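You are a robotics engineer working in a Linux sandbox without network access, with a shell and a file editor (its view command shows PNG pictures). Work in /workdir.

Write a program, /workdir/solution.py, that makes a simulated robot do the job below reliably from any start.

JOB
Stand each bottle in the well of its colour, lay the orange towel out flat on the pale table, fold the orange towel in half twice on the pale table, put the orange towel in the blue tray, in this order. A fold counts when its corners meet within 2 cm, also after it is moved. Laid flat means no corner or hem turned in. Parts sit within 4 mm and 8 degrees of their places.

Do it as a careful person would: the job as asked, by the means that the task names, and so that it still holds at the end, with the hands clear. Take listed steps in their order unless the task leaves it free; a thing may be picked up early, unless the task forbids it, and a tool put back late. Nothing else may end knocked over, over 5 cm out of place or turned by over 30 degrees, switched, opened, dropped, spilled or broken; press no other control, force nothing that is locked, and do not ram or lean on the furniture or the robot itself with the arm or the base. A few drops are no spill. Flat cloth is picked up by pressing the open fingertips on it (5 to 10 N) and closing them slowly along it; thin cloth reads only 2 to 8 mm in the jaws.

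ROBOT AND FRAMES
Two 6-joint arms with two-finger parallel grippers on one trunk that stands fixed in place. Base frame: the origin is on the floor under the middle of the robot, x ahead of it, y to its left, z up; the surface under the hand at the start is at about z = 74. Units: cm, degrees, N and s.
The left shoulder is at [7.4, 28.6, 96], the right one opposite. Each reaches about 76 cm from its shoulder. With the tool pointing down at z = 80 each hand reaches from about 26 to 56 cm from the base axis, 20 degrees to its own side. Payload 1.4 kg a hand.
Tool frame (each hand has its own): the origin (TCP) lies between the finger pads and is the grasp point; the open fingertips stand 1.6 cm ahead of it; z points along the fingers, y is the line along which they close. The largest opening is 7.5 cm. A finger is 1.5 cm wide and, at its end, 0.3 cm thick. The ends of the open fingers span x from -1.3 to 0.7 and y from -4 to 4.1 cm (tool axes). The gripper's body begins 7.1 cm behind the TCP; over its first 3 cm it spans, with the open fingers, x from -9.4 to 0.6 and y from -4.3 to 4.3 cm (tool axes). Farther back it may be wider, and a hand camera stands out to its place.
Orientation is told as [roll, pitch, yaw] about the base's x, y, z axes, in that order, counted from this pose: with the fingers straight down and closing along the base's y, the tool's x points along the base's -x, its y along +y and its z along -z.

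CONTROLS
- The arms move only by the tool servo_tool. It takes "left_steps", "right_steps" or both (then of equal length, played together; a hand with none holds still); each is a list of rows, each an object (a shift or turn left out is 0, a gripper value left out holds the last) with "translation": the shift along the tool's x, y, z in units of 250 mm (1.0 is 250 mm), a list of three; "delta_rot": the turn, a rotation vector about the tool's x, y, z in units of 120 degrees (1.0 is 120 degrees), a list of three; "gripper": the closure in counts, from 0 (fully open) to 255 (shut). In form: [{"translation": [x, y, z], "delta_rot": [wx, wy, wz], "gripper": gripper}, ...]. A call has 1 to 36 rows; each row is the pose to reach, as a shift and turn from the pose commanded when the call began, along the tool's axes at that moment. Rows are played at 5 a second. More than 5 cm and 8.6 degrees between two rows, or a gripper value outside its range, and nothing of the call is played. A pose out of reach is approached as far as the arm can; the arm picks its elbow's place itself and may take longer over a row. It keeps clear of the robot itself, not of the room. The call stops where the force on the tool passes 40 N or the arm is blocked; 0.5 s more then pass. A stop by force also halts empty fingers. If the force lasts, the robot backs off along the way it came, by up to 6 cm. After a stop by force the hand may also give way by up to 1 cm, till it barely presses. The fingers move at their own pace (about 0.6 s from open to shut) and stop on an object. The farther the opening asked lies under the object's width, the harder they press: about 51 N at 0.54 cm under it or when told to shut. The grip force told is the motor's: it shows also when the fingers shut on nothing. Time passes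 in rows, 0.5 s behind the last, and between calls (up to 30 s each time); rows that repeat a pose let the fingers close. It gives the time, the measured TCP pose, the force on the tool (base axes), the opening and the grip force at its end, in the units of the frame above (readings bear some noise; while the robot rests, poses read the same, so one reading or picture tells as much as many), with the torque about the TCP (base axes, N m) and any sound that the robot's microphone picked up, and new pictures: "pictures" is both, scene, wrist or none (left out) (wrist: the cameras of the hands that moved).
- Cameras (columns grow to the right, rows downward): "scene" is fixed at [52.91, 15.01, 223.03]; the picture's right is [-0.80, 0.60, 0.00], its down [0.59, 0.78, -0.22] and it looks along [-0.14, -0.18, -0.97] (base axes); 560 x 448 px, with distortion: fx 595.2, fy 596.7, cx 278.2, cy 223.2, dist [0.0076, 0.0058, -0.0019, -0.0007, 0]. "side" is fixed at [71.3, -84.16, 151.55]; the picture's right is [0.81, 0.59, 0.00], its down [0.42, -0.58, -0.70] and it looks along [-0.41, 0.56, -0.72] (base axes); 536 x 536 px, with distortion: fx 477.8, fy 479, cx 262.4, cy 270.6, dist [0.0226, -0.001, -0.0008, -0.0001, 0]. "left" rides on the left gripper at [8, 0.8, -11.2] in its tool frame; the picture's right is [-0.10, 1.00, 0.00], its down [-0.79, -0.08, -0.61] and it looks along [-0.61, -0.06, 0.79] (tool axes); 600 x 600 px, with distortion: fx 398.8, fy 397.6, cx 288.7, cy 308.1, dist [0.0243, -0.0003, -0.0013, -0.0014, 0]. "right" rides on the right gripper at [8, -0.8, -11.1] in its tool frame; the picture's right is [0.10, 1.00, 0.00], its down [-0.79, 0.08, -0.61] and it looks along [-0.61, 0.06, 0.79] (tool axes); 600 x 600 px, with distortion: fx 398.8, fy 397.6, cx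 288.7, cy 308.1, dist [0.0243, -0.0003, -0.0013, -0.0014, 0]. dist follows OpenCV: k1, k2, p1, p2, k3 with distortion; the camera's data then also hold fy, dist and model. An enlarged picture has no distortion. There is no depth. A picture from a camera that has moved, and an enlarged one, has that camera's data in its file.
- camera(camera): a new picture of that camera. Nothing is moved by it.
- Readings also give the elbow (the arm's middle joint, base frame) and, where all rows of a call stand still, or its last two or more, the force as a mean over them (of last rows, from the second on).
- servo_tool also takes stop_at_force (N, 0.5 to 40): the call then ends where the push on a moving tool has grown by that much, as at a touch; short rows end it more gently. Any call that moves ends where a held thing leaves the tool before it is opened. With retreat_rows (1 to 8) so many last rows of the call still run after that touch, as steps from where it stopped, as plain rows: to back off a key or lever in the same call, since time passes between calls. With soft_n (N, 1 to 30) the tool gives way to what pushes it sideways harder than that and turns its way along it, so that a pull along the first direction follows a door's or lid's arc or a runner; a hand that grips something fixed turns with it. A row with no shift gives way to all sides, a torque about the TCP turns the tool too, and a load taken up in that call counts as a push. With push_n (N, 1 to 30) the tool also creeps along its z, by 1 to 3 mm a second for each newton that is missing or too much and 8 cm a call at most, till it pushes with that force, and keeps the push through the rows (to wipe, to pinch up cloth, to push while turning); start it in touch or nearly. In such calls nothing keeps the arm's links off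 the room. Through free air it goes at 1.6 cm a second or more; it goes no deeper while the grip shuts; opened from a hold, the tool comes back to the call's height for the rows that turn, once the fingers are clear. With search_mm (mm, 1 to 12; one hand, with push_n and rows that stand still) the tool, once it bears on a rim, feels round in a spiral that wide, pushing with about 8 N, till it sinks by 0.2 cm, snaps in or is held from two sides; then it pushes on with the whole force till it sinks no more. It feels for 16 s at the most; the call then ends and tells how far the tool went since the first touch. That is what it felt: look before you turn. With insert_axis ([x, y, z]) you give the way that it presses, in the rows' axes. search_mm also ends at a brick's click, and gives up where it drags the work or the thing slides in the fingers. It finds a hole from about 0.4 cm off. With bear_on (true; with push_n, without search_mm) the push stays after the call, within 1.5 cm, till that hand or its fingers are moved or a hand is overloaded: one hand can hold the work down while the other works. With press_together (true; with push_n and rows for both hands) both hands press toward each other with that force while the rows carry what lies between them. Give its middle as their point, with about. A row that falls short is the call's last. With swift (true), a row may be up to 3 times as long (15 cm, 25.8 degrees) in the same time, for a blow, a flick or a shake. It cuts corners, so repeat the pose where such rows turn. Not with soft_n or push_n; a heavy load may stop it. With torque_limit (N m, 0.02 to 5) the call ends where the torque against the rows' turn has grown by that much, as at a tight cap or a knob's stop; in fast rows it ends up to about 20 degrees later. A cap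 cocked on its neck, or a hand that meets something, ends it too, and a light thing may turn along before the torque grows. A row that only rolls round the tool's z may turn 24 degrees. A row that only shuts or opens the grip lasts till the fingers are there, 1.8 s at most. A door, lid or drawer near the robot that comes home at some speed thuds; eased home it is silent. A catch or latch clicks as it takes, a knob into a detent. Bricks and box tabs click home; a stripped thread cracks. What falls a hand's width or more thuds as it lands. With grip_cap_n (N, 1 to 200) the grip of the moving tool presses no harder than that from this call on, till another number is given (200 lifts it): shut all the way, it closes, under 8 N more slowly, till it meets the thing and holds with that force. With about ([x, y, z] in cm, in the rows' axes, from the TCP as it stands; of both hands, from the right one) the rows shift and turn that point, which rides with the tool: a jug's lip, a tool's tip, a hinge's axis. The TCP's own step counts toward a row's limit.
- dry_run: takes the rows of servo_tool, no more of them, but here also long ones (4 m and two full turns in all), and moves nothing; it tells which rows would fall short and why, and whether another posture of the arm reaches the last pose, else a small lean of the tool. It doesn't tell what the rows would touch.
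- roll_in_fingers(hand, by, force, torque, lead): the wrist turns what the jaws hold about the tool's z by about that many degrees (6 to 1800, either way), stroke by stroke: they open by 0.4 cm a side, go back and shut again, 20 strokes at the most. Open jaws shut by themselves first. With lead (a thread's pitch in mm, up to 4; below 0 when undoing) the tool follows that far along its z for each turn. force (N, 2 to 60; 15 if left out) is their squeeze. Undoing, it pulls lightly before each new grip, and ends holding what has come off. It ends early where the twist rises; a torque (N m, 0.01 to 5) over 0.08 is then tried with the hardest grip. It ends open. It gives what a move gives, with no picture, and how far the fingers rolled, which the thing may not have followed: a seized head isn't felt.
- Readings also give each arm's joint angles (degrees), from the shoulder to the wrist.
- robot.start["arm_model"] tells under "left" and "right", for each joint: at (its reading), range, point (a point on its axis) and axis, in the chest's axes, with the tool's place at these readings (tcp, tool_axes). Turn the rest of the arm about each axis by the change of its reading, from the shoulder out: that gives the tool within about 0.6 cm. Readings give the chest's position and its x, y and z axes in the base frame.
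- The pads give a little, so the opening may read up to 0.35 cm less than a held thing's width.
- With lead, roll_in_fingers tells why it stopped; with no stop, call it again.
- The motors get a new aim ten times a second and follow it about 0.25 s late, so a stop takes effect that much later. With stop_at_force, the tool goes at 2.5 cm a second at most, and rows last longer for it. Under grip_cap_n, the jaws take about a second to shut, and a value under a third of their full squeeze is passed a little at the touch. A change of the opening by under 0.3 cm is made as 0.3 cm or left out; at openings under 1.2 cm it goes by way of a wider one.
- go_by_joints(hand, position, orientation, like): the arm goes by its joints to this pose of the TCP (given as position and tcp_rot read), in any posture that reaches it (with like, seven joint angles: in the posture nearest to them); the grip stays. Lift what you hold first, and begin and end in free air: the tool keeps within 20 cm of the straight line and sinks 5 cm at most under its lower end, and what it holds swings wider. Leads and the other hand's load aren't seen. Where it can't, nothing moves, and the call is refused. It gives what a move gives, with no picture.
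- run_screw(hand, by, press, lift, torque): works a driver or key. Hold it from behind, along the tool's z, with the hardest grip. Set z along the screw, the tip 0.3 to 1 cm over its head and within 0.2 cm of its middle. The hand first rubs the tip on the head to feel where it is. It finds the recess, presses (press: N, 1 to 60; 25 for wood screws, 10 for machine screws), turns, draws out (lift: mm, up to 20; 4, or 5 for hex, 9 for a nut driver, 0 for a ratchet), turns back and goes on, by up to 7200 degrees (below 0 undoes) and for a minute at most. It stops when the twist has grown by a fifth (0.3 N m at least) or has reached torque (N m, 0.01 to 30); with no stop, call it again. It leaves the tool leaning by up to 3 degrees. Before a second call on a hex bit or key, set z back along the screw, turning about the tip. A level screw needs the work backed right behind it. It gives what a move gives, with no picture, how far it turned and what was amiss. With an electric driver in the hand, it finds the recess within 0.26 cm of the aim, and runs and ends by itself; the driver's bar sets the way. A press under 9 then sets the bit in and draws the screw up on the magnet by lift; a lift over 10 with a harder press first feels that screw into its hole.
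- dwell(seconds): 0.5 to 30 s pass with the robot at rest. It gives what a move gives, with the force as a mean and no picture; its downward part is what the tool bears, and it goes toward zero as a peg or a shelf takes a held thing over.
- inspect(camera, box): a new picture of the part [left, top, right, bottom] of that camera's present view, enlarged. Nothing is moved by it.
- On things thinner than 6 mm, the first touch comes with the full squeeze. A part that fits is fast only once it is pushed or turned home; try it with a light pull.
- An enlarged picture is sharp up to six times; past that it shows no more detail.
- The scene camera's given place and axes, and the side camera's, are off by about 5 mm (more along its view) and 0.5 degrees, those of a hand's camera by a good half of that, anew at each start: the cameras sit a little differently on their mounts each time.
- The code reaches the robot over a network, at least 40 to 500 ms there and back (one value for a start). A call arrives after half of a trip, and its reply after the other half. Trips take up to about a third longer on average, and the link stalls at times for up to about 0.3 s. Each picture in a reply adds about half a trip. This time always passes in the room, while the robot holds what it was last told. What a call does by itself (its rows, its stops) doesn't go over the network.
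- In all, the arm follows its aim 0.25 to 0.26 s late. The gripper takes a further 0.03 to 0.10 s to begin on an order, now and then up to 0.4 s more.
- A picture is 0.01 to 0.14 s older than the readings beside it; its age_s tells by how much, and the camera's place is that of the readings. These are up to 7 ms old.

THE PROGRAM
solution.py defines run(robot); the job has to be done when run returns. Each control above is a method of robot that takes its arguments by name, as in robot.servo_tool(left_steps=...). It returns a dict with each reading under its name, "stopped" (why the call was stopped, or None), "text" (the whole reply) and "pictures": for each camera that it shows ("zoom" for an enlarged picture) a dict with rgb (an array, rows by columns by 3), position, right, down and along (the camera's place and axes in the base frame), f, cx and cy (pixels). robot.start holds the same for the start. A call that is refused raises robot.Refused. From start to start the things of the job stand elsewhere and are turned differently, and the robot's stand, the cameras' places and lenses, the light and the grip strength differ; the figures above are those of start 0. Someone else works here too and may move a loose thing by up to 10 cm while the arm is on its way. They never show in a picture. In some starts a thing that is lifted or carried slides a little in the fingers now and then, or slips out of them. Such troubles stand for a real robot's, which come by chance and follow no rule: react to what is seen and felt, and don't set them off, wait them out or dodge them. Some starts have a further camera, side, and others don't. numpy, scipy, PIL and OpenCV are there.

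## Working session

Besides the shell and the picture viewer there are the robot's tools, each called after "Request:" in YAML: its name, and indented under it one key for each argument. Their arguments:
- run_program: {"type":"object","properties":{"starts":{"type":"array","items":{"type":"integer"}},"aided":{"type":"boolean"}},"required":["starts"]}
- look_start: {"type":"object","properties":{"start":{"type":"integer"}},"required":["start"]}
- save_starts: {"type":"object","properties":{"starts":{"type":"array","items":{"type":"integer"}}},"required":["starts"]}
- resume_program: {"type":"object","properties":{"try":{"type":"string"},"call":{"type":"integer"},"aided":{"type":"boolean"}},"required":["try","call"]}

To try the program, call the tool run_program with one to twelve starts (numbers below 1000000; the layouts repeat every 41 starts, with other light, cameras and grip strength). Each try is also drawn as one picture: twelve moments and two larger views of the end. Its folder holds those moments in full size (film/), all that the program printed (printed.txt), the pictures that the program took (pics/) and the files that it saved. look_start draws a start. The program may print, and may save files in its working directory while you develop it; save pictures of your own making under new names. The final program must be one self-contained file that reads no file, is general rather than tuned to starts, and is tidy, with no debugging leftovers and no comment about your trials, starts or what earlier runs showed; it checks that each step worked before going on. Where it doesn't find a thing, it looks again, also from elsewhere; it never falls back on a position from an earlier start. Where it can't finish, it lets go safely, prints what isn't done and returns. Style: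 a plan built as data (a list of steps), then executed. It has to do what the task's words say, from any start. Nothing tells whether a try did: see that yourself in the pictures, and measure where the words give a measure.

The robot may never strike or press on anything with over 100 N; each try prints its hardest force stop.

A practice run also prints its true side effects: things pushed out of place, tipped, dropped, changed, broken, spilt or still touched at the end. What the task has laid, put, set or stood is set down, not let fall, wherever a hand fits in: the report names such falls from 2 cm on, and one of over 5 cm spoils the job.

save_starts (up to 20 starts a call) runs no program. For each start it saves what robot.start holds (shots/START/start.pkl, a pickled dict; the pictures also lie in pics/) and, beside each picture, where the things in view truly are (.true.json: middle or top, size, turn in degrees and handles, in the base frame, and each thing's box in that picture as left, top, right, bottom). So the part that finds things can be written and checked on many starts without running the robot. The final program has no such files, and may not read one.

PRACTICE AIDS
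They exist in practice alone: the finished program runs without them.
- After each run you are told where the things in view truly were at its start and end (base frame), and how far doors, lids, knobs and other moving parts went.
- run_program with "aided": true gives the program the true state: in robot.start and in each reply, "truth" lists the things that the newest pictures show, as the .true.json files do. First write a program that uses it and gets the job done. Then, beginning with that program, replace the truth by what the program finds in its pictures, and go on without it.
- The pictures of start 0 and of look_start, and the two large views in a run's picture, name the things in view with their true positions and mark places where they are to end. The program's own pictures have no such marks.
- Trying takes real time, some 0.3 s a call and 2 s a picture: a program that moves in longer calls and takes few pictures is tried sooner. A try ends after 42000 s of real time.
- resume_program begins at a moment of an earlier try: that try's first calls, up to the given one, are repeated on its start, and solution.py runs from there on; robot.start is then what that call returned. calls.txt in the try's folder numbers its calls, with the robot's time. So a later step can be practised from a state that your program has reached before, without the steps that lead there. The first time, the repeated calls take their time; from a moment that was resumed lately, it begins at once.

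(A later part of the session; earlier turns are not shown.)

```bash
cd /workdir && cat src/p1_base.py
```

```text
"""Stand five bottles in their wells, then flatten, fold and put away a towel.

All lengths are in cm and all angles in degrees, in the robot's base frame.
The arms are first calibrated against the scene camera, using the grain of the table.
run() then builds the plan as a list of steps and carries it out, checking each step.
"""
import contextlib
import itertools
from collections import Counter, namedtuple
from functools import partial
from operator import itemgetter

import cv2
import numpy as np
from scipy.ndimage import gaussian_filter1d, minimum_filter1d
from scipy.optimize import least_squares, linear_sum_assignment
from scipy.spatial.transform import Rotation

TABLE_Z = 74.0
UP = np.array([0.0, 0.0, 1.0])
HANDS = {"left": 1, "right": -1}
FINGERS_DOWN = np.diag([-1.0, 1.0, -1.0])
FULL_OPENING = 7.5
FINGERTIP = np.array([-0.1, 0.0, 1.6])
WRIST = np.array([-4.4, 0.0, -16.63])
UPPER_ARM, FOREARM, FOREARM_BEND, WRIST_LINK = 26.4, 25.224, 13.76, 7.4
JOINT_RANGE = np.array([[-140, 140], [-88, 118], [20, 175], [-88, 88], [-88, 88], [-118, 118]])
# The wrist follows only while it is bent by no more than this beyond the elbow.
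WRIST_OVER_ELBOW = 39.0
# An elbow that is straighter than this may snap through under a load.
SAFE_ELBOW = 29.0
TRAVEL_Z = 88.0

Pose = namedtuple("Pose", "p R")


class Trouble(Exception):
    """An attempt did not go as planned."""


# ---------------------------------------------------------------- geometry

def turn(axes, degrees):
    return Rotation.from_euler(axes, degrees, degrees=True).as_matrix()


def turn_by(vector):
    turns = Rotation.from_rotvec(np.reshape(vector, (-1, 3)), degrees=True)
    return turns.as_matrix().reshape(*np.shape(vector), 3)


def turn_vector(matrix):
    return Rotation.from_matrix(matrix).as_rotvec(degrees=True)


def norm(v):
    return np.linalg.norm(v, axis=-1)


def unit(v):
    return np.asarray(v, float) / np.maximum(norm(v), 1e-9)[..., None]


def heading(degrees):
    a = np.radians(degrees)
    return np.stack([np.cos(a), np.sin(a), 0 * a], -1)


def bearing(v):
    return np.degrees(np.arctan2(v[..., 1], v[..., 0]))


def wrapped(degrees):
    return (degrees + 180) % 360 - 180


def at_height(p, z):
    p = np.asarray(p, float)
    return np.stack([p[..., 0], p[..., 1], 0 * p[..., 0] + z], -1)


def attitude(yaw, lean=0.0, side=0.0):
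    """Axes of a tool turned by yaw, whose fingers lean toward yaw and to the left of that."""
    yaw, lean, side = np.broadcast_arrays(yaw, lean, side)
    return (turn_by(yaw[..., None] * UP) @ turn_by(np.stack([side, -lean, 0 * yaw], -1))
            @ FINGERS_DOWN)


def yaw_of(R):
    M = R @ FINGERS_DOWN
    return np.degrees(np.arctan2(M[..., 1, 0] - M[..., 0, 1], M[..., 0, 0] + M[..., 1, 1]))


def combinations(*values):
    return np.array(list(itertools.product(*values)), float).T


def tip_pose(tip, R):
    return Pose(np.asarray(tip, float) - R @ FINGERTIP, R)


def frame(origin, facing):
    return Pose(np.asarray(origin, float), turn("z", facing))


def shifted(pose, by):
    return Pose(pose.p + by, pose.R)


def placed(pose, points):
    return pose.p + np.asarray(points, float) @ pose.R.T


def chosen(poses, index):
    return Pose(poses.p[index], poses.R[index])


def stacked(poses):
    return Pose(*map(np.array, zip(*poses)))


def local(pose, points):
    return (points - pose.p) @ pose.R


def circle(radius, z=0.0, count=24):
    return radius * heading(np.arange(count) * 360 / count) + z * UP


def rectangle(length, width):
    return np.array([[1, 1, 0], [-1, 1, 0], [-1, -1, 0], [1, -1, 0]]) * [length / 2, width / 2, 0]


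# ---------------------------------------------------------------- arm model

def shoulder(hand):
    return np.array([6.0, 30.0 * HANDS[hand], 96.0])


def skeleton(hand, q):
    """The elbow, the forearm's end, the wrist's motor and the tool's pose at joint angles q."""
    pitch = q[..., 1] + q[..., 2] + q[..., 3] - 180
    out = heading(q[..., 0])

    def link(length, degrees):
        a = np.radians(degrees)[..., None]
        return length * (np.sin(a) * out + np.cos(a) * UP)

    elbow = shoulder(hand) + 2 * out + link(UPPER_ARM, q[..., 1])
    end = elbow + link(FOREARM, q[..., 1] + q[..., 2] - FOREARM_BEND)
    wrist = end - link(WRIST_LINK, pitch)
    R = (turn_by(q[..., :1] * UP) @ turn_by(np.multiply.outer(pitch, [0, 1, 0]))
         @ turn_by(q[..., 4:5] * [1, 0, 0]) @ turn_by(q[..., 5:] * UP) @ FINGERS_DOWN)
    return elbow, end, wrist + link(6.3, pitch + 90), Pose(wrist - R @ WRIST, R)


def forward(hand, q):
    return skeleton(hand, np.asarray(q, float))[3]


def inverse(hand, pose):
    """Joint angles for a pose; one that is too far away gives a straight elbow."""
    w = pose.p + pose.R @ WRIST - shoulder(hand)
    swing = bearing(w)
    M = turn_by(-swing[..., None] * UP) @ pose.R @ FINGERS_DOWN
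    pitch = np.arctan2(M[..., 0, 2], M[..., 2, 2])
    tilt = -np.arcsin(np.clip(M[..., 1, 2], -1, 1))
    roll = np.arctan2(M[..., 1, 0], M[..., 1, 1])
    r = norm(w[..., :2]) + WRIST_LINK * np.sin(pitch) - 2
    z = w[..., 2] + WRIST_LINK * np.cos(pitch)
    cosine = (r * r + z * z - UPPER_ARM ** 2 - FOREARM ** 2) / (2 * UPPER_ARM * FOREARM)
    bend = np.arccos(np.clip(cosine, -1, 1))
    lift = np.arctan2(r, z) - np.arctan2(FOREARM * np.sin(bend), UPPER_ARM + FOREARM * np.cos(bend))
    bend = bend + np.radians(FOREARM_BEND)
    return np.degrees(np.stack(
        [np.radians(swing), lift, bend, np.pi + pitch - lift - bend, tilt, roll], -1))


def joint_slack(q):
    """Degrees left before the first joint comes to its end; below 0 is out of reach."""
    return np.minimum(np.minimum(q - JOINT_RANGE[:, 0], JOINT_RANGE[:, 1] - q).min(-1),
                      WRIST_OVER_ELBOW + q[..., 2] - q[..., 3])


def joint_errors(q, errors):
    """True minus read joint angles: six zero offsets, and the sag of four joints."""
    lift, fore, pitch, tilt = np.radians(
        [q[..., 1], q[..., 1] + q[..., 2] - FOREARM_BEND, q[..., 1:4].sum(-1) - 180, q[..., 4]])
    lever = np.sin(fore) - 0.35 * np.sin(pitch)
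    load = np.stack([0 * lift, (np.sin(lift) + lever) / 2, lever, -np.sin(pitch),
                     -np.sin(tilt) * np.cos(pitch), 0 * lift], -1)
    return errors[:6] + load * np.r_[0, errors[6:10], 0]


# Six joint offsets, four sags, and the shift and turn of the hand camera on its mount.
USUAL_ERRORS = np.r_[np.zeros(6), 0, 0.45, 0.55, 0.13, np.zeros(6)]
ERROR_SPREAD = np.r_[1.2, 0.7, 0.9, 2, 2, 2, [0.25] * 4, [0.22] * 3, [0.25] * 3]


class Arm:
    """One arm: converts between true poses and those that its motors read and are told."""

    def __init__(self, hand, reading):
        self.hand = hand
        self.errors, self.joints = USUAL_ERRORS, None
        self.take(reading)
        self.told = self.read
        view = View.of(reading["pictures"][hand])
        self.mount = Pose(local(self.read, view.pose.p), self.read.R.T @ view.pose.R)
        self.camera = View(view.rgb, view.K, self.mount)

    def take(self, reading):
        self.read = Pose(np.array(reading[self.hand + "_position"], float),
                         turn("xyz", reading[self.hand + "_tcp_rot"]) @ FINGERS_DOWN)
        self.joints = reading.get(self.hand + "_joint angles", self.joints)
        self.opening = reading[self.hand + "_grip_width"]
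        self.force = np.array(reading[self.hand + "_force"], float)

    def truly(self, pose, errors=None):
        q = inverse(self.hand, pose)
        return forward(self.hand, q + joint_errors(q, self.errors if errors is None else errors))

    def joints_for(self, pose):
        q = inverse(self.hand, pose)
        return q - joint_errors(q, self.errors)

    def slack(self, pose):
        return joint_slack(self.joints_for(pose))

    def command(self, pose):
        """The pose to tell the motors so that the tool truly comes to this one, or nearest."""
        q = self.joints_for(pose)
        bend = max(0, SAFE_ELBOW - q[2], (q[3] - q[2] - WRIST_OVER_ELBOW) / 1.5)
        q[1:4] += [-bend / 2, bend, -bend / 2]
        return forward(self.hand, np.clip(q, *(JOINT_RANGE + [0.3, -0.3]).T))

    def camera_pose(self, read, errors):
        tool = self.truly(read, errors)
        return Pose(tool.p + tool.R @ (self.mount.p + errors[10:13]),
                    tool.R @ turn_by(errors[13:16]) @ self.mount.R)

    @property
    def pose(self):
        return self.truly(self.read)

    @property
    def aim(self):
        return self.truly(self.told)

    @property
    def tip(self):
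        return placed(self.pose, FINGERTIP)

    def between(self, a, b, fractions):
        """Poses on the way from a to b: straight where the joints allow it."""
        t = np.asarray(fractions)[:, None]
        line = a.p + t * (b.p - a.p)
        straight = Pose(line, a.R @ turn_by(t * turn_vector(a.R.T @ b.R)))
        qa, qb = inverse(self.hand, a), inverse(self.hand, b)
        swung = forward(self.hand, qa + t * (qb - qa))
        least = min(0.2, joint_slack(qa), joint_slack(qb)) - 0.1
        for way in (straight, Pose(line, swung.R)):
            if joint_slack(inverse(self.hand, way)).min() >= least:
                return way
        return swung


# ---------------------------------------------------------------- pictures

class Grid:
    """A level raster: its rows run along x and its columns along y."""

    def __init__(self, low, high, step):
        self.low, self.step = np.array(low[:2], float), step
        self.shape = tuple(np.ceil((np.array(high[:2]) - self.low) / step).astype(int))

    @classmethod
    def around(cls, centre, radius, step):
        return cls(np.asarray(centre) - radius, np.asarray(centre) + radius, step)

    def point(self, cells, z=TABLE_Z):
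        return at_height(self.low + self.step * np.asarray(cells, float), z)

    def points(self, z=TABLE_Z):
        return self.point(np.moveaxis(np.indices(self.shape), 0, -1), z)

    def corners(self, z=TABLE_Z):
        return self.point(np.array([[0, 0], [0, 1], [1, 1], [1, 0]]) * self.shape, z)

    def pixel(self, points):
        return ((np.asarray(points)[..., :2] - self.low) / self.step)[..., ::-1]


class View:
    """A picture freed of distortion, with the pose of its camera."""

    def __init__(self, rgb, K, pose):
        self.rgb, self.K, self.pose = rgb, K, pose
        self.balance = np.ones(3)

    @classmethod
    def of(cls, picture):
        K = np.array([[picture["f"], 0, picture["cx"]],
                      [0, picture.get("fy", picture["f"]), picture["cy"]], [0, 0, 1]], float)
        rgb = np.ascontiguousarray(picture["rgb"], np.uint8)
        if picture.get("dist") is not None:
            rgb = cv2.undistort(rgb, K, np.array(picture["dist"], float))
        axes = np.array([picture[k] for k in ("right", "down", "along")], float).T
        return cls(rgb, K, Pose(np.array(picture["position"], float), axes))

    def pixel(self, points):
        seen = local(self.pose, np.asarray(points, float)) @ self.K.T
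        return seen[..., :2] / np.maximum(seen[..., 2:], 1e-3)

    def ray(self, pixels):
        return at_height(pixels, 1) @ np.linalg.inv(self.K).T @ self.pose.R.T

    def point(self, pixels, z):
        ray = self.ray(pixels)
        return self.pose.p + ray * (z - self.pose.p[2]) / np.minimum(ray[..., 2:], -1e-3)

    def table_points(self):
        return self.point(np.indices(self.rgb.shape[1::-1]).T, TABLE_Z)

    def shows(self, points, border=0):
        px = self.pixel(points)
        return np.all((px >= border) & (px < np.array(self.rgb.shape[1::-1]) - 1 - border), -1)

    def from_above(self, image, grid, z=TABLE_Z):
        """The image, as it falls on a grid at height z."""
        H = self.K @ self.pose.R.T @ np.c_[[0, grid.step, 0], [grid.step, 0, 0],
                                           grid.point([0, 0], z) - self.pose.p]
        flat = cv2.warpPerspective(image, H, grid.shape[::-1],
                                   flags=cv2.INTER_LINEAR | cv2.WARP_INVERSE_MAP)
        rows, columns = np.ogrid[:grid.shape[0], :grid.shape[1]]
        flat[H[2, 0] * columns + H[2, 1] * rows + H[2, 2] < 1] = 0
        return flat


def sample(image, pixels):
    pixels = np.asarray(pixels, np.float32)
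    flat = pixels.reshape(-1, pixels.shape[-2] if pixels.ndim > 1 else 1, 2)
    values = cv2.remap(np.asarray(image, np.float32), flat, None, cv2.INTER_LINEAR)
    return values.reshape(pixels.shape[:-1] + image.shape[2:])


def blurred(image, sigma):
    return cv2.GaussianBlur(np.asarray(image, np.float32), (0, 0), sigma)


def morph(mask, operation, radius):
    disc = cv2.getStructuringElement(cv2.MORPH_ELLIPSE, (2 * radius + 1,) * 2)
    return cv2.morphologyEx(mask.astype(np.uint8), operation, disc) > 0


def hull_mask(shape, pixels):
    mask = np.zeros(shape[:2], np.uint8)
    corners = np.round(np.clip(pixels, -9000, 9000)).astype(np.int32).reshape(-1, 2)
    return cv2.fillConvexPoly(mask, cv2.convexHull(corners), 1) > 0


def patches(mask, least=1):
    """The connected parts of a mask with at least so many pixels, the largest first."""
    count, labels, stats, _ = cv2.connectedComponentsWithStats(mask.astype(np.uint8))
    areas = stats[:, cv2.CC_STAT_AREA]
    return [labels == k for k in 1 + np.argsort(-areas[1:count])[:12] if areas[k] >= least]


# ---------------------------------------------------------------- the robot

OUT_OF_REACH = "out of reach"


class Rig:
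    """The robot's controls in terms of true poses and calibrated views."""

    def __init__(self, robot):
        self.robot = robot
        self.arms = {hand: Arm(hand, robot.start) for hand in HANDS}
        self.scene = View.of(robot.start["pictures"]["scene"])
        self.balance = {camera: np.ones(3) for camera in ("scene", *HANDS)}
        # How often in a row the robot has declined a pose that the arm model allows.
        self.declined = 0

    def call(self, control, **arguments):
        try:
            reply = getattr(self.robot, control)(**arguments)
        except self.robot.Refused as refusal:
            raise Trouble(f"{control} was refused: {refusal}") from None
        for arm in self.arms.values():
            if arm.hand + "_position" in reply:
                arm.take(reply)
        return reply

    def look(self, points):
        """An enlarged scene picture that takes in these points."""
        px = self.scene.pixel(points)
        size = np.array(self.scene.rgb.shape[1::-1])
        span = size * np.clip((np.ptp(px, axis=0) / size).max(), 1 / 6, 1)
        corner = np.clip((px.min(0) + px.max(0) - span) / 2, 0, size - span)
        if span[0] > 0.9 * size[0]:
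            picture = self.call("camera", camera="scene")["pictures"]["scene"]
        else:
            box = [int(v) for v in (*corner, *(corner + span))]
            picture = self.call("inspect", camera="scene", box=box)["pictures"]["zoom"]
        view = View.of(picture)
        view.pose, view.balance = self.scene.pose, self.balance["scene"]
        dbg_view(self, view, "scene")  #dbg
        return view

    def look_around(self, centre, radius):
        return self.look(centre + circle(radius))

    def hand_view(self, hand):
        view = View.of(self.call("camera", camera=hand)["pictures"][hand])
        arm = self.arms[hand]
        view.pose, view.balance = arm.camera_pose(arm.read, arm.errors), self.balance[hand]
        dbg_view(self, view, hand)  #dbg
        return view

    def commands(self, ways, speed):
        """For each hand, the poses to tell it row by row so that it passes its waypoints."""
        rows = {hand: [] for hand in ways}
        now = {hand: self.arms[hand].told for hand in ways}

        def told(hand, goal, count):
            arm = self.arms[hand]
            return arm.between(now[hand], arm.command(goal), np.linspace(0, 1, count + 1))

        def excess(leg):
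            angles = norm(turn_vector(leg.R[:-1].transpose(0, 2, 1) @ leg.R[1:]))
            return max(norm(np.diff(leg.p, axis=0)).max() / min(speed / 5, 4.8), angles.max() / 8.3)

        for goals in zip(*ways.values()):
            count = 12
            for attempt in range(6):
                legs = [told(hand, goal, count) for hand, goal in zip(ways, goals)]
                worst = max(map(excess, legs))
                if attempt and worst <= 1:
                    break
                count = max(1, int(np.ceil(count * worst)))
            for hand, leg in zip(ways, legs):
                rows[hand] += [Pose(p, R) for p, R in zip(leg.p[1:], leg.R[1:])]
                now[hand] = rows[hand][-1]
        return rows

    def steps(self, hand, poses, openings=None):
        origin = self.arms[hand].told
        steps = [{"translation": (local(origin, pose.p) / 25).tolist(),
                  "delta_rot": (turn_vector(origin.R.T @ pose.R) / 120).tolist()} for pose in poses]
        for step, opening in zip(steps, [] if openings is None else openings):
            step["gripper"] = int(round(255 * np.clip(1 - opening / FULL_OPENING, 0, 1)))
        return steps

    def move(self, ways, speed=23.0, opening=None, rest=0, loaded=False, **options):
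        """Lead hands through their waypoints together; gives the reason if that was cut short.

        opening is one width for all rows, or a list of widths for the first rows.
        loaded tells that the hands press or pull, and so may rest away from their aim.
        """
        rows = self.commands(ways, speed)
        count = max(len(next(iter(rows.values()))), np.size(opening)) + rest
        rows = {hand: poses + poses[-1:] * (count - len(poses)) for hand, poses in rows.items()}
        if opening is not None:
            opening = np.pad(np.atleast_1d(opening), (0, count), "edge")
        for first in range(0, count, 36):
            part = slice(first, first + 36)
            widths = None if opening is None else opening[part]
            steps = {hand + "_steps": self.steps(hand, rows[hand][part], widths) for hand in rows}
            reply = self.call("servo_tool", **steps, **options)
            stopped = OUT_OF_REACH if OUT_OF_REACH in reply["text"] else reply["stopped"]
            for hand in rows:
                arm, goal = self.arms[hand], rows[hand][part][-1]
                if norm(arm.read.p - goal.p) > 1.5 and not (stopped or loaded or options):
                    self.call("dwell", seconds=0.8)
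                dbg_move(self, hand, goal, reply, options)  #dbg
                missed = (norm(arm.read.p - goal.p) > 0.45
                          or norm(turn_vector(goal.R.T @ arm.read.R)) > 1.5)
                unturned = norm(turn_vector(goal.R.T @ arm.told.R)) < 1
                if stopped or "push_n" in options or missed and not loaded:
                    arm.told = Pose(arm.read.p, goal.R if options and unturned else arm.read.R)
                else:
                    arm.told = goal
            if stopped:
                return stopped
        return None

    def travel(self, ways, **options):
        """A move that has to run to its end."""
        stopped = self.move(ways, **options)
        if stopped:
            raise Trouble(stopped)

    def go(self, hand, *poses, **options):
        self.travel({hand: poses}, **options)

    def settle(self, hand, goal, tolerance):
        """Make up for what friction and sag leave between a hand and its goal, short of a touch."""
        arm = self.arms[hand]
        for _ in range(4):
            miss, twist = goal.p - arm.pose.p, turn_vector(goal.R @ arm.pose.R.T)
            there = norm(miss * [1, 1, 0.5]) < tolerance and norm(twist) < 12 * tolerance
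            if there or miss[2] < -0.25 and arm.force[2] > 5:
                break
            self.go(hand, Pose(arm.aim.p + 0.8 * miss, turn_by(0.6 * twist) @ arm.aim.R))

    def set_jaws(self, hands, opening, **options):
        return self.move({hand: [self.arms[hand].aim] for hand in hands}, opening=opening,
                         **options)

    def bend_elbow(self, hand):
        """Bring back an elbow that has snapped through, and the hand with it, up and inward."""
        arm = self.arms[hand]
        goal = arm.command(shifted(arm.pose, 9 * UP + 7 * unit((shoulder(hand) - arm.read.p) * [1, 1, 0])))
        angles = Rotation.from_matrix(goal.R @ FINGERS_DOWN).as_euler("xyz", degrees=True)
        with contextlib.suppress(Trouble):
            self.call("go_by_joints", hand=hand, position=goal.p.tolist(), orientation=angles.tolist(),
                      like=[*arm.joints[:3], 60, *arm.joints[4:]])
        arm.told = arm.read
```

```bash
cd /workdir && cat src/p2_reach.py src/p3_calibrate.py
```

```text
# ---------------------------------------------------------------- reaching past things

# berth is the further room that a hand's bulk leaves, as its shape is known less well than the fingers'.
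Box = namedtuple("Box", "pose half rounding berth", defaults=[0.0])


def ball(centre, radius):
    return Box(Pose(centre, np.eye(3)), np.zeros(3), radius)


def box_distance(box, points):
    over = np.abs(local(box.pose, points)) - box.half
    return norm(np.maximum(over, 0)) + np.minimum(over.max(-1), 0) - box.rounding


# The plate that bears the arms, the mast between them, and the unseen corner behind the left one.
OWN_BODY = [Box(frame([0, 0, 82.5], 0), np.array([16.7, 60, 3.7]), 0),
            Box(frame([-6, 0, 125], 0), np.array([4, 3, 40]), 2),
            Box(frame([-20, 46, 120], 0), np.array([20, 6, 30]), 0)]
ARM_RADIUS = 4.6
# Distance from the fingertip, and the finger's breadth and thickness there.
FINGER_SHAPE = [(0.15, 1.5, 0.3), (1, 1.9, 0.45), (2, 2.4, 0.7), (3, 3.5, 1), (4, 4.8, 1.4),
                (5.5, 7, 2.2)]
# Balls (x, y, z, radius) for the gripper's body, its motor, the wrist and the camera.
HAND_BULK = ([(x, y, -7.4, 1.5) for x in (-0.8, -4.4, -8) for y in (-3.1, 0, 3.1)]
             + [(-4.4, 0, -11.5, 3.3), (*WRIST, 3.5), (4, 0, -11.5, 1.5), (8.9, 0, -12.3, 2.3)])
# A few large balls for the room that the hands leave each other.
HAND_ROOM = [(0, 0, -1, 3.5), (-4.8, 0, -7.5, 8.3), (*WRIST, 4), (8.9, 0, -12.3, 4.2)]


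def hand_balls(opening=None):
    """Balls that stand for a hand; without an opening, for shut fingers and only coarsely."""
    if opening is None:
        return [(0, 0, 0.6, 1), (-1, 0, -3, 2.2)] + HAND_BULK
    return [(0.7 - thick / 2 - share * (broad - thick), side * (opening + thick) / 2,
             FINGERTIP[2] - back, thick / 2) for back, broad, thick in FINGER_SHAPE
            for share in (0, 0.5, 1) for side in (-1, 1)] + HAND_BULK


def arm_balls(hand, poses, balls):
    """Centres and radii of a hand's balls in these poses, and of seven more for the forearm."""
    balls = np.array(balls, float)
    elbow, end, motor, _ = skeleton(hand, inverse(hand, poses))
    centres = poses.p[..., None, :] + balls[:, :3] @ np.swapaxes(poses.R, -1, -2)
    return (np.concatenate([centres, motor[..., None, :], np.linspace(end, elbow, 6, axis=-2)], -2),
            np.r_[balls[:, 3], [3.8] * 7])


def clearance(hand, poses, obstacles, opening=None, other=None):
    """For each pose, the least gap to the table, the obstacles, the robot and the other hand."""
    centres, radii = arm_balls(hand, poses, hand_balls(opening))
    bulk = np.arange(len(radii), 0, -1) <= 7 + len(HAND_BULK)
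    gaps = [box_distance(box, centres) - radii - box.berth * bulk for box in OWN_BODY + obstacles]
    gaps.append((centres[..., 2] - TABLE_Z - radii)[..., bulk])
    near = centres[..., :-7, :] - shoulder(hand)
    for link in (centres[..., -1:, :] - shoulder(hand), -10 * UP):
        share = np.clip((near * link).sum(-1) / (link * link).sum(-1), 0, 1)
        gaps.append(norm(near - share[..., None] * link) - ARM_RADIUS - radii[:-7])
    if other is not None:
        centres, radii = arm_balls(hand, poses, HAND_ROOM)
        others, sizes = arm_balls(opposite(hand), other, HAND_ROOM)
        gaps.append((norm(centres[..., None, :] - others) - sizes).min(-1) - radii)
    return np.min([gap.min(-1) for gap in gaps], axis=0)


def opposite(hand):
    return "right" if hand == "left" else "left"


def tightness(gap):
    return np.where(gap > 0.15, 5 * np.clip(1 - gap / 2.5, 0, 1) ** 2, np.inf)


def awkwardness(rig, hand, poses, obstacles, opening=None, other=None):
    """A cost for each pose that rises near obstacles and the joints' ends, to infinity."""
    slack = rig.arms[hand].slack(poses) - 2 * rig.declined
    if rig.declined:
        obstacles = obstacles + [OWN_BODY[0]._replace(rounding=1.5 + 0.7 * rig.declined)]
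    cost = np.where(slack > 1.5, 4 * np.clip(1 - slack / 14, 0, 1) ** 2, np.inf)
    fit = np.isfinite(cost)
    if fit.any():
        cost[fit] += tightness(clearance(hand, chosen(poses, fit), obstacles, opening, other))
    return cost


def swing(hand, a, b, count):
    """Waypoints from pose a to pose b, with all joints turning evenly."""
    return [forward(hand, q)
            for q in np.linspace(inverse(hand, a), inverse(hand, b), count + 1)[1:]]


def route(rig, hand, goal, obstacles):
    """Six waypoints that take a raised hand to a raised goal, clear of the obstacles."""
    arm = rig.arms[hand]
    straight = arm.between(arm.aim, goal, np.arange(1, 7) / 6)
    ends = inverse(hand, stacked([arm.aim, goal]))
    ways = [swing(hand, arm.aim, goal, 6), [chosen(straight, k) for k in range(6)]]
    for facing in (-20 * HANDS[hand], ends[:, 0].mean()):
        ahead = forward(hand, [facing, 12, 96, 62, 0, ends[:, 5].mean()])
        ways.append(swing(hand, arm.aim, ahead, 3) + swing(hand, ahead, goal, 3))

    def risk(way):
        poses = stacked([pose for a, b in zip([arm.aim] + way, way) for pose in swing(hand, a, b, 2)])
        room = np.minimum(clearance(hand, poses, obstacles, arm.opening),
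                          3 + poses.p[:, 2] - min(arm.aim.p[2], goal.p[2], TRAVEL_Z + 3))
        return round(np.sum(np.maximum(1.5 - room, 0) ** 3))

    return min(ways, key=risk)


def approach(rig, goals, obstacles, **options):
    """Take raised hands to raised goals: together, or else one after the other, or else back again."""
    def ways(hands):
        return {hand: route(rig, hand, goals[hand], obstacles) for hand in hands}

    def astray(hand):
        return norm(rig.arms[hand].pose.p - goals[hand].p) > 2

    starts = {hand: rig.arms[hand].aim for hand in goals}
    stopped = rig.move(ways(goals), **options)
    if stopped == OUT_OF_REACH:
        for hand in (*goals, *goals):
            stopped = rig.move(ways([hand]), **options)
    for hand in filter(astray, goals):
        stopped = stopped or rig.move({hand: [goals[hand]]}, **options)
    if stopped or any(map(astray, goals)):
        for hand, start in starts.items():
            rig.move({hand: route(rig, hand, start, obstacles)})
        raise Trouble(stopped or "the arms are in each other's way")


def descend(rig, hand, goal, tolerance):
    """Ease a hand straight down to its goal."""
    above = rig.arms[hand].pose.p[2] - goal.p[2]
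    if above > 2:
        rig.go(hand, *(shifted(goal, z * UP) for z in (0.6 * above, 1.2, 0)))
    rig.settle(hand, goal, tolerance)


def raise_hands(rig, obstacles, hands=tuple(HANDS)):
    """Draw low hands up to the height at which they pass over everything."""
    ways = {}
    for hand in hands:
        arm = rig.arms[hand]
        if arm.joints[3] < FOREARM_BEND:
            rig.bend_elbow(hand)
        rise = TRAVEL_Z - placed(arm.aim, FINGERTIP)[2]
        if rise > 1:
            shift = at_height(combinations((-6, -3, 0, 3, 6), (-6, -3, 0, 3, 6)).T, rise)
            turns = np.tile(arm.aim.R, (len(shift), 1, 1))
            cost = norm(shift[:, :2]) + sum(np.minimum(awkwardness(
                rig, hand, Pose(arm.aim.p + share * shift, turns), obstacles, arm.opening), 30)
                for share in (0.3, 0.6, 1))
            ways[hand] = [shifted(arm.aim, shift[cost.argmin()])]
    if ways and rig.move(ways):
        for hand, way in ways.items():
            rig.move({hand: way})


# Joint angles that hold an arm folded back, over the robot's own plate or stretched out aside.
# The first ones make way best.
RESTING = {"left": [(-6, -55, 135, -60, 0, 0)] + [(facing, -3, 103, 70, 0, 0) for facing in (-60, -85)],
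           "right": [(facing, -3, 103, 70, 0, 0) for facing in (-50, -90, -115)] + [(-35, 38, 62, 60, 0, 0)]}


def make_way(rig, hand, obstacles):
    """Rest a raised hand on its own side, unless it is there already."""
    if HANDS[hand] * rig.arms[hand].pose.p[1] < 25:
        approach(rig, {hand: forward(hand, RESTING[hand][0])}, obstacles)


def hidden_by(hand, pose, eye, points):
    """Which points an arm in this pose hides from the eye."""
    centres, radii = arm_balls(hand, pose, hand_balls())
    centres = np.vstack([centres, np.linspace(centres[-1], shoulder(hand), 6)]) - eye
    widths = np.arcsin(np.minimum((np.r_[radii, [ARM_RADIUS] * 6] + 1.5) / norm(centres), 1))
    return (unit(points - eye) @ unit(centres).T > np.cos(widths)).any(-1)


def behind_arms(rig, points):
    return np.any([hidden_by(hand, arm.pose, rig.scene.pose.p, points)
                   for hand, arm in rig.arms.items()], axis=0)


def clear_view(rig, points, obstacles, hands=tuple(HANDS)):
    """Rest those arms that hide any of these points from the scene camera; they must be raised."""
    ways = {}
    for hand in hands:
        now = inverse(hand, rig.arms[hand].aim)
        best = min([now] + RESTING[hand], key=lambda q: 1e-4 * np.abs(now - q).max()
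                   + hidden_by(hand, forward(hand, q), rig.scene.pose.p, points).mean())
        if best is not now:
            ways[hand] = route(rig, hand, forward(hand, best), obstacles)
    if ways:
        rig.travel(ways)


# ---------------------------------------------------------------- calibration

GRAIN_GRID = Grid((16, -45), (88, 55), 0.125)
WOOD = np.array([170.0, 140.0, 98.0])
# Reach from the shoulder, swing toward the middle, height, lean and spin of the hands.
CALIBRATION_STATIONS = [(29, 30, 94, -5, 55), (41, 20, 91, -6, 45), (57, 15, 95, 35, -10),
                        (42, 18, 92, 15, -65), (31, 15, 96, 10, -20)]


def wood_grain(view, reach=300.0):
    """The bare table in a view from above: its grain, where that shows, and its colour."""
    flat = view.from_above(view.rgb, GRAIN_GRID).astype(np.float32)
    soft = blurred(flat, 1.5) + 1
    red, yellow = np.log(soft[..., 0] / soft[..., 1]), np.log(soft[..., 1] / soft[..., 2])
    bare = (soft[..., 1] > 25) & (red > 0.03) & (red < 0.5) & (yellow > 0.12) & (yellow < 0.85)
    bare &= hull_mask(bare.shape, GRAIN_GRID.pixel(view.pose.p + circle(reach)))
    if bare.sum() < 100:
        return 0 * red, bare, None
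    bare &= (abs(red - np.median(red[bare])) < 0.1) & (abs(yellow - np.median(yellow[bare])) < 0.2)
    colour = np.median(soft[bare], axis=0)
    bare = morph(bare, cv2.MORPH_ERODE, 3)

    def mean(image, sigma):
        return blurred(image * bare, sigma) / (blurred(bare, sigma) + 1e-4)

    light = np.log(flat.mean(2) + 5)
    grain = mean(light, 0.9) - mean(light, 3)
    return bare * grain / np.sqrt(mean(grain ** 2, 5) + 1e-5), bare, colour


def match_grain(chart, view, search):
    """Pairs of table points: where the view puts a patch of grain, and where the chart has it."""
    half = 20
    grain, bare, _ = wood_grain(view, 1.5 * (view.pose.p[2] - TABLE_Z))
    usable = cv2.blur((bare & (chart != 0)).astype(np.float32), (2 * half + 1,) * 2) > 0.75
    wide = half + search
    pairs = []
    for i, j in itertools.product(*(range(wide, n - wide, 24) for n in chart.shape)):
        if not usable[i, j]:
            continue
        score = cv2.matchTemplate(chart[i - wide:i + wide + 1, j - wide:j + wide + 1],
                                  grain[i - half:i + half + 1, j - half:j + half + 1],
                                  cv2.TM_CCOEFF_NORMED)
        a, b = np.unravel_index(score.argmax(), score.shape)
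        if score[a, b] > 0.4 and min(a, b) > 0 and max(a, b) < 2 * search:
            fine = [0.5 * (s[0] - s[2]) / (s[0] - 2 * s[1] + s[2] - 1e-9)
                    for s in (score[a - 1:a + 2, b], score[a, b - 1:b + 2])]
            pairs.append([(i, j), (i + a - search + fine[0], j + b - search + fine[1])])
    return GRAIN_GRID.point(np.reshape(pairs, (-1, 2, 2)))


def locate_camera(chart, view):
    """The pose at which a hand camera's view fits the chart of the grain, or None."""
    view = View(view.rgb, view.K, view.pose)
    for search, tolerance, share in ((40, 0.3, 0.0), (10, 0.15, 0.3), (4, 0.15, 0.55)):
        pairs = match_grain(chart, view, search)
        if len(pairs) < 10:
            return None
        H, agree = cv2.findHomography(pairs[:, 0, :2], pairs[:, 1, :2], cv2.RANSAC, tolerance)
        if H is None or agree.sum() < max(8 + 20 * share, share * len(pairs)):
            return None
        pairs = pairs[agree[:, 0] > 0]

        def misfit(change):
            rays = (pairs[:, 0] - view.pose.p) @ turn_by(change[3:]).T
            eye = view.pose.p + change[:3]
            miss = eye + rays * (TABLE_Z - eye[2]) / rays[:, 2:] - pairs[:, 1]
            return np.r_[miss[:, :2].ravel() / 0.04, change / [1, 1, 1, 3, 3, 3]]

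        change = least_squares(misfit, np.zeros(6), loss="soft_l1").x
        view.pose = Pose(view.pose.p + change[:3], turn_by(change[3:]) @ view.pose.R)
    return view.pose


def recharted(pose, change):
    """A pose after the chart is shifted, turned and scaled (in per cent) on the table."""
    middle, R = np.array([45.0, 0.0, TABLE_Z]), turn("z", change[2])
    return Pose(middle + (pose.p - middle) @ R.T * (1 + change[3] / 100) + at_height(change, 0),
                R @ pose.R)


def fit_errors(rig, sightings):
    """Set the arms' errors from (read tool pose, seen camera pose) pairs; gives the chart's."""
    known = {hand: [stacked(poses) for poses in zip(*pairs)]
             for hand, pairs in sightings.items() if pairs}

    def misfit(values):
        terms = [values[:4] / [1.8, 1.8, 1.3, 0.6]]
        for (hand, arm), errors in zip(rig.arms.items(), values[4:].reshape(2, -1)):
            terms.append((errors - USUAL_ERRORS) / ERROR_SPREAD)
            if hand in known:
                model = arm.camera_pose(known[hand][0], errors)
                seen = recharted(known[hand][1], values[:4])
                miss = np.c_[(seen.p - model.p) / 0.1,
                             turn_vector(seen.R @ model.R.transpose(0, 2, 1)) / 0.22]
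                terms.append((miss / (1 + (norm(miss)[:, None] / 6) ** 2) ** 0.3).ravel())
        return np.concatenate(terms)

    values = np.concatenate([np.zeros(4)] + [arm.errors for arm in rig.arms.values()])
    values = least_squares(misfit, values, max_nfev=15).x
    for arm, errors in zip(rig.arms.values(), values[4:].reshape(2, -1)):
        arm.errors = errors
    dbg("calibration", [len(s) for s in sightings.values()], values[:4], "cost", np.sum(misfit(values) ** 2))  #dbg
    return values[:4]


def chart_table(rig):
    """The grain of the table as the scene camera sees it."""
    tiles = [wood_grain(rig.look_around(np.array([x, y, TABLE_Z]), 24))
             for x, y in itertools.product((38, 66), (-15, 22))]
    colours = [colour for _, _, colour in tiles if colour is not None]
    if not colours:
        raise Trouble("the table is not in the picture")
    rig.balance["scene"] = WOOD / np.mean(colours, axis=0)
    cover = np.maximum(sum(bare.astype(int) for _, bare, _ in tiles), 1)
    return (sum(grain for grain, _, _ in tiles) / cover).astype(np.float32)


def calibrate(rig, room):
    """Find how the arms and the cameras truly lie, and the cameras' colour casts."""
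    rig.travel({hand: [Pose(np.clip(arm.aim.p, [0, -30, 96], [60, 30, 130]), arm.aim.R)]
                for hand, arm in rig.arms.items()})
    clear_view(rig, Grid((26, -30), (70, 35), 6).points(), [])
    chart = chart_table(rig)
    sightings, colours = {hand: [] for hand in HANDS}, {hand: [] for hand in HANDS}
    change = np.zeros(4)
    for visit, (reach, inward, z, lean, spin) in enumerate(2 * CALIBRATION_STATIONS):
        again = visit >= len(CALIBRATION_STATIONS)
        if again and min(map(len, sightings.values())) >= 4:
            break
        approach(rig, {hand: Pose(at_height(shoulder(hand) + (reach + 2 * again)
                                            * heading(-side * inward), z),
                                  attitude(-side * inward, lean) @ turn("z", -side * spin))
                       for hand, side in HANDS.items()}, [], opening=0.0, rest=1)
        for hand, arm in rig.arms.items():
            view = rig.hand_view(hand)
            view.pose = recharted(view.pose, -change)
            seen = locate_camera(chart, view)
            if seen is not None and norm(turn_vector(seen.R @ view.pose.R.T)) < 12:
                sightings[hand].append((arm.read, seen))
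                colours[hand].append(wood_grain(view, 45)[2])
        change = fit_errors(rig, sightings)
    if min(map(len, sightings.values())) < 2:
        raise Trouble("the hand cameras could not be matched to the scene camera")
    rig.scene.pose = recharted(rig.scene.pose, change)
    for hand in HANDS:
        rig.balance[hand] = WOOD / np.median(colours[hand], axis=0)
    room.calibrated = True
```

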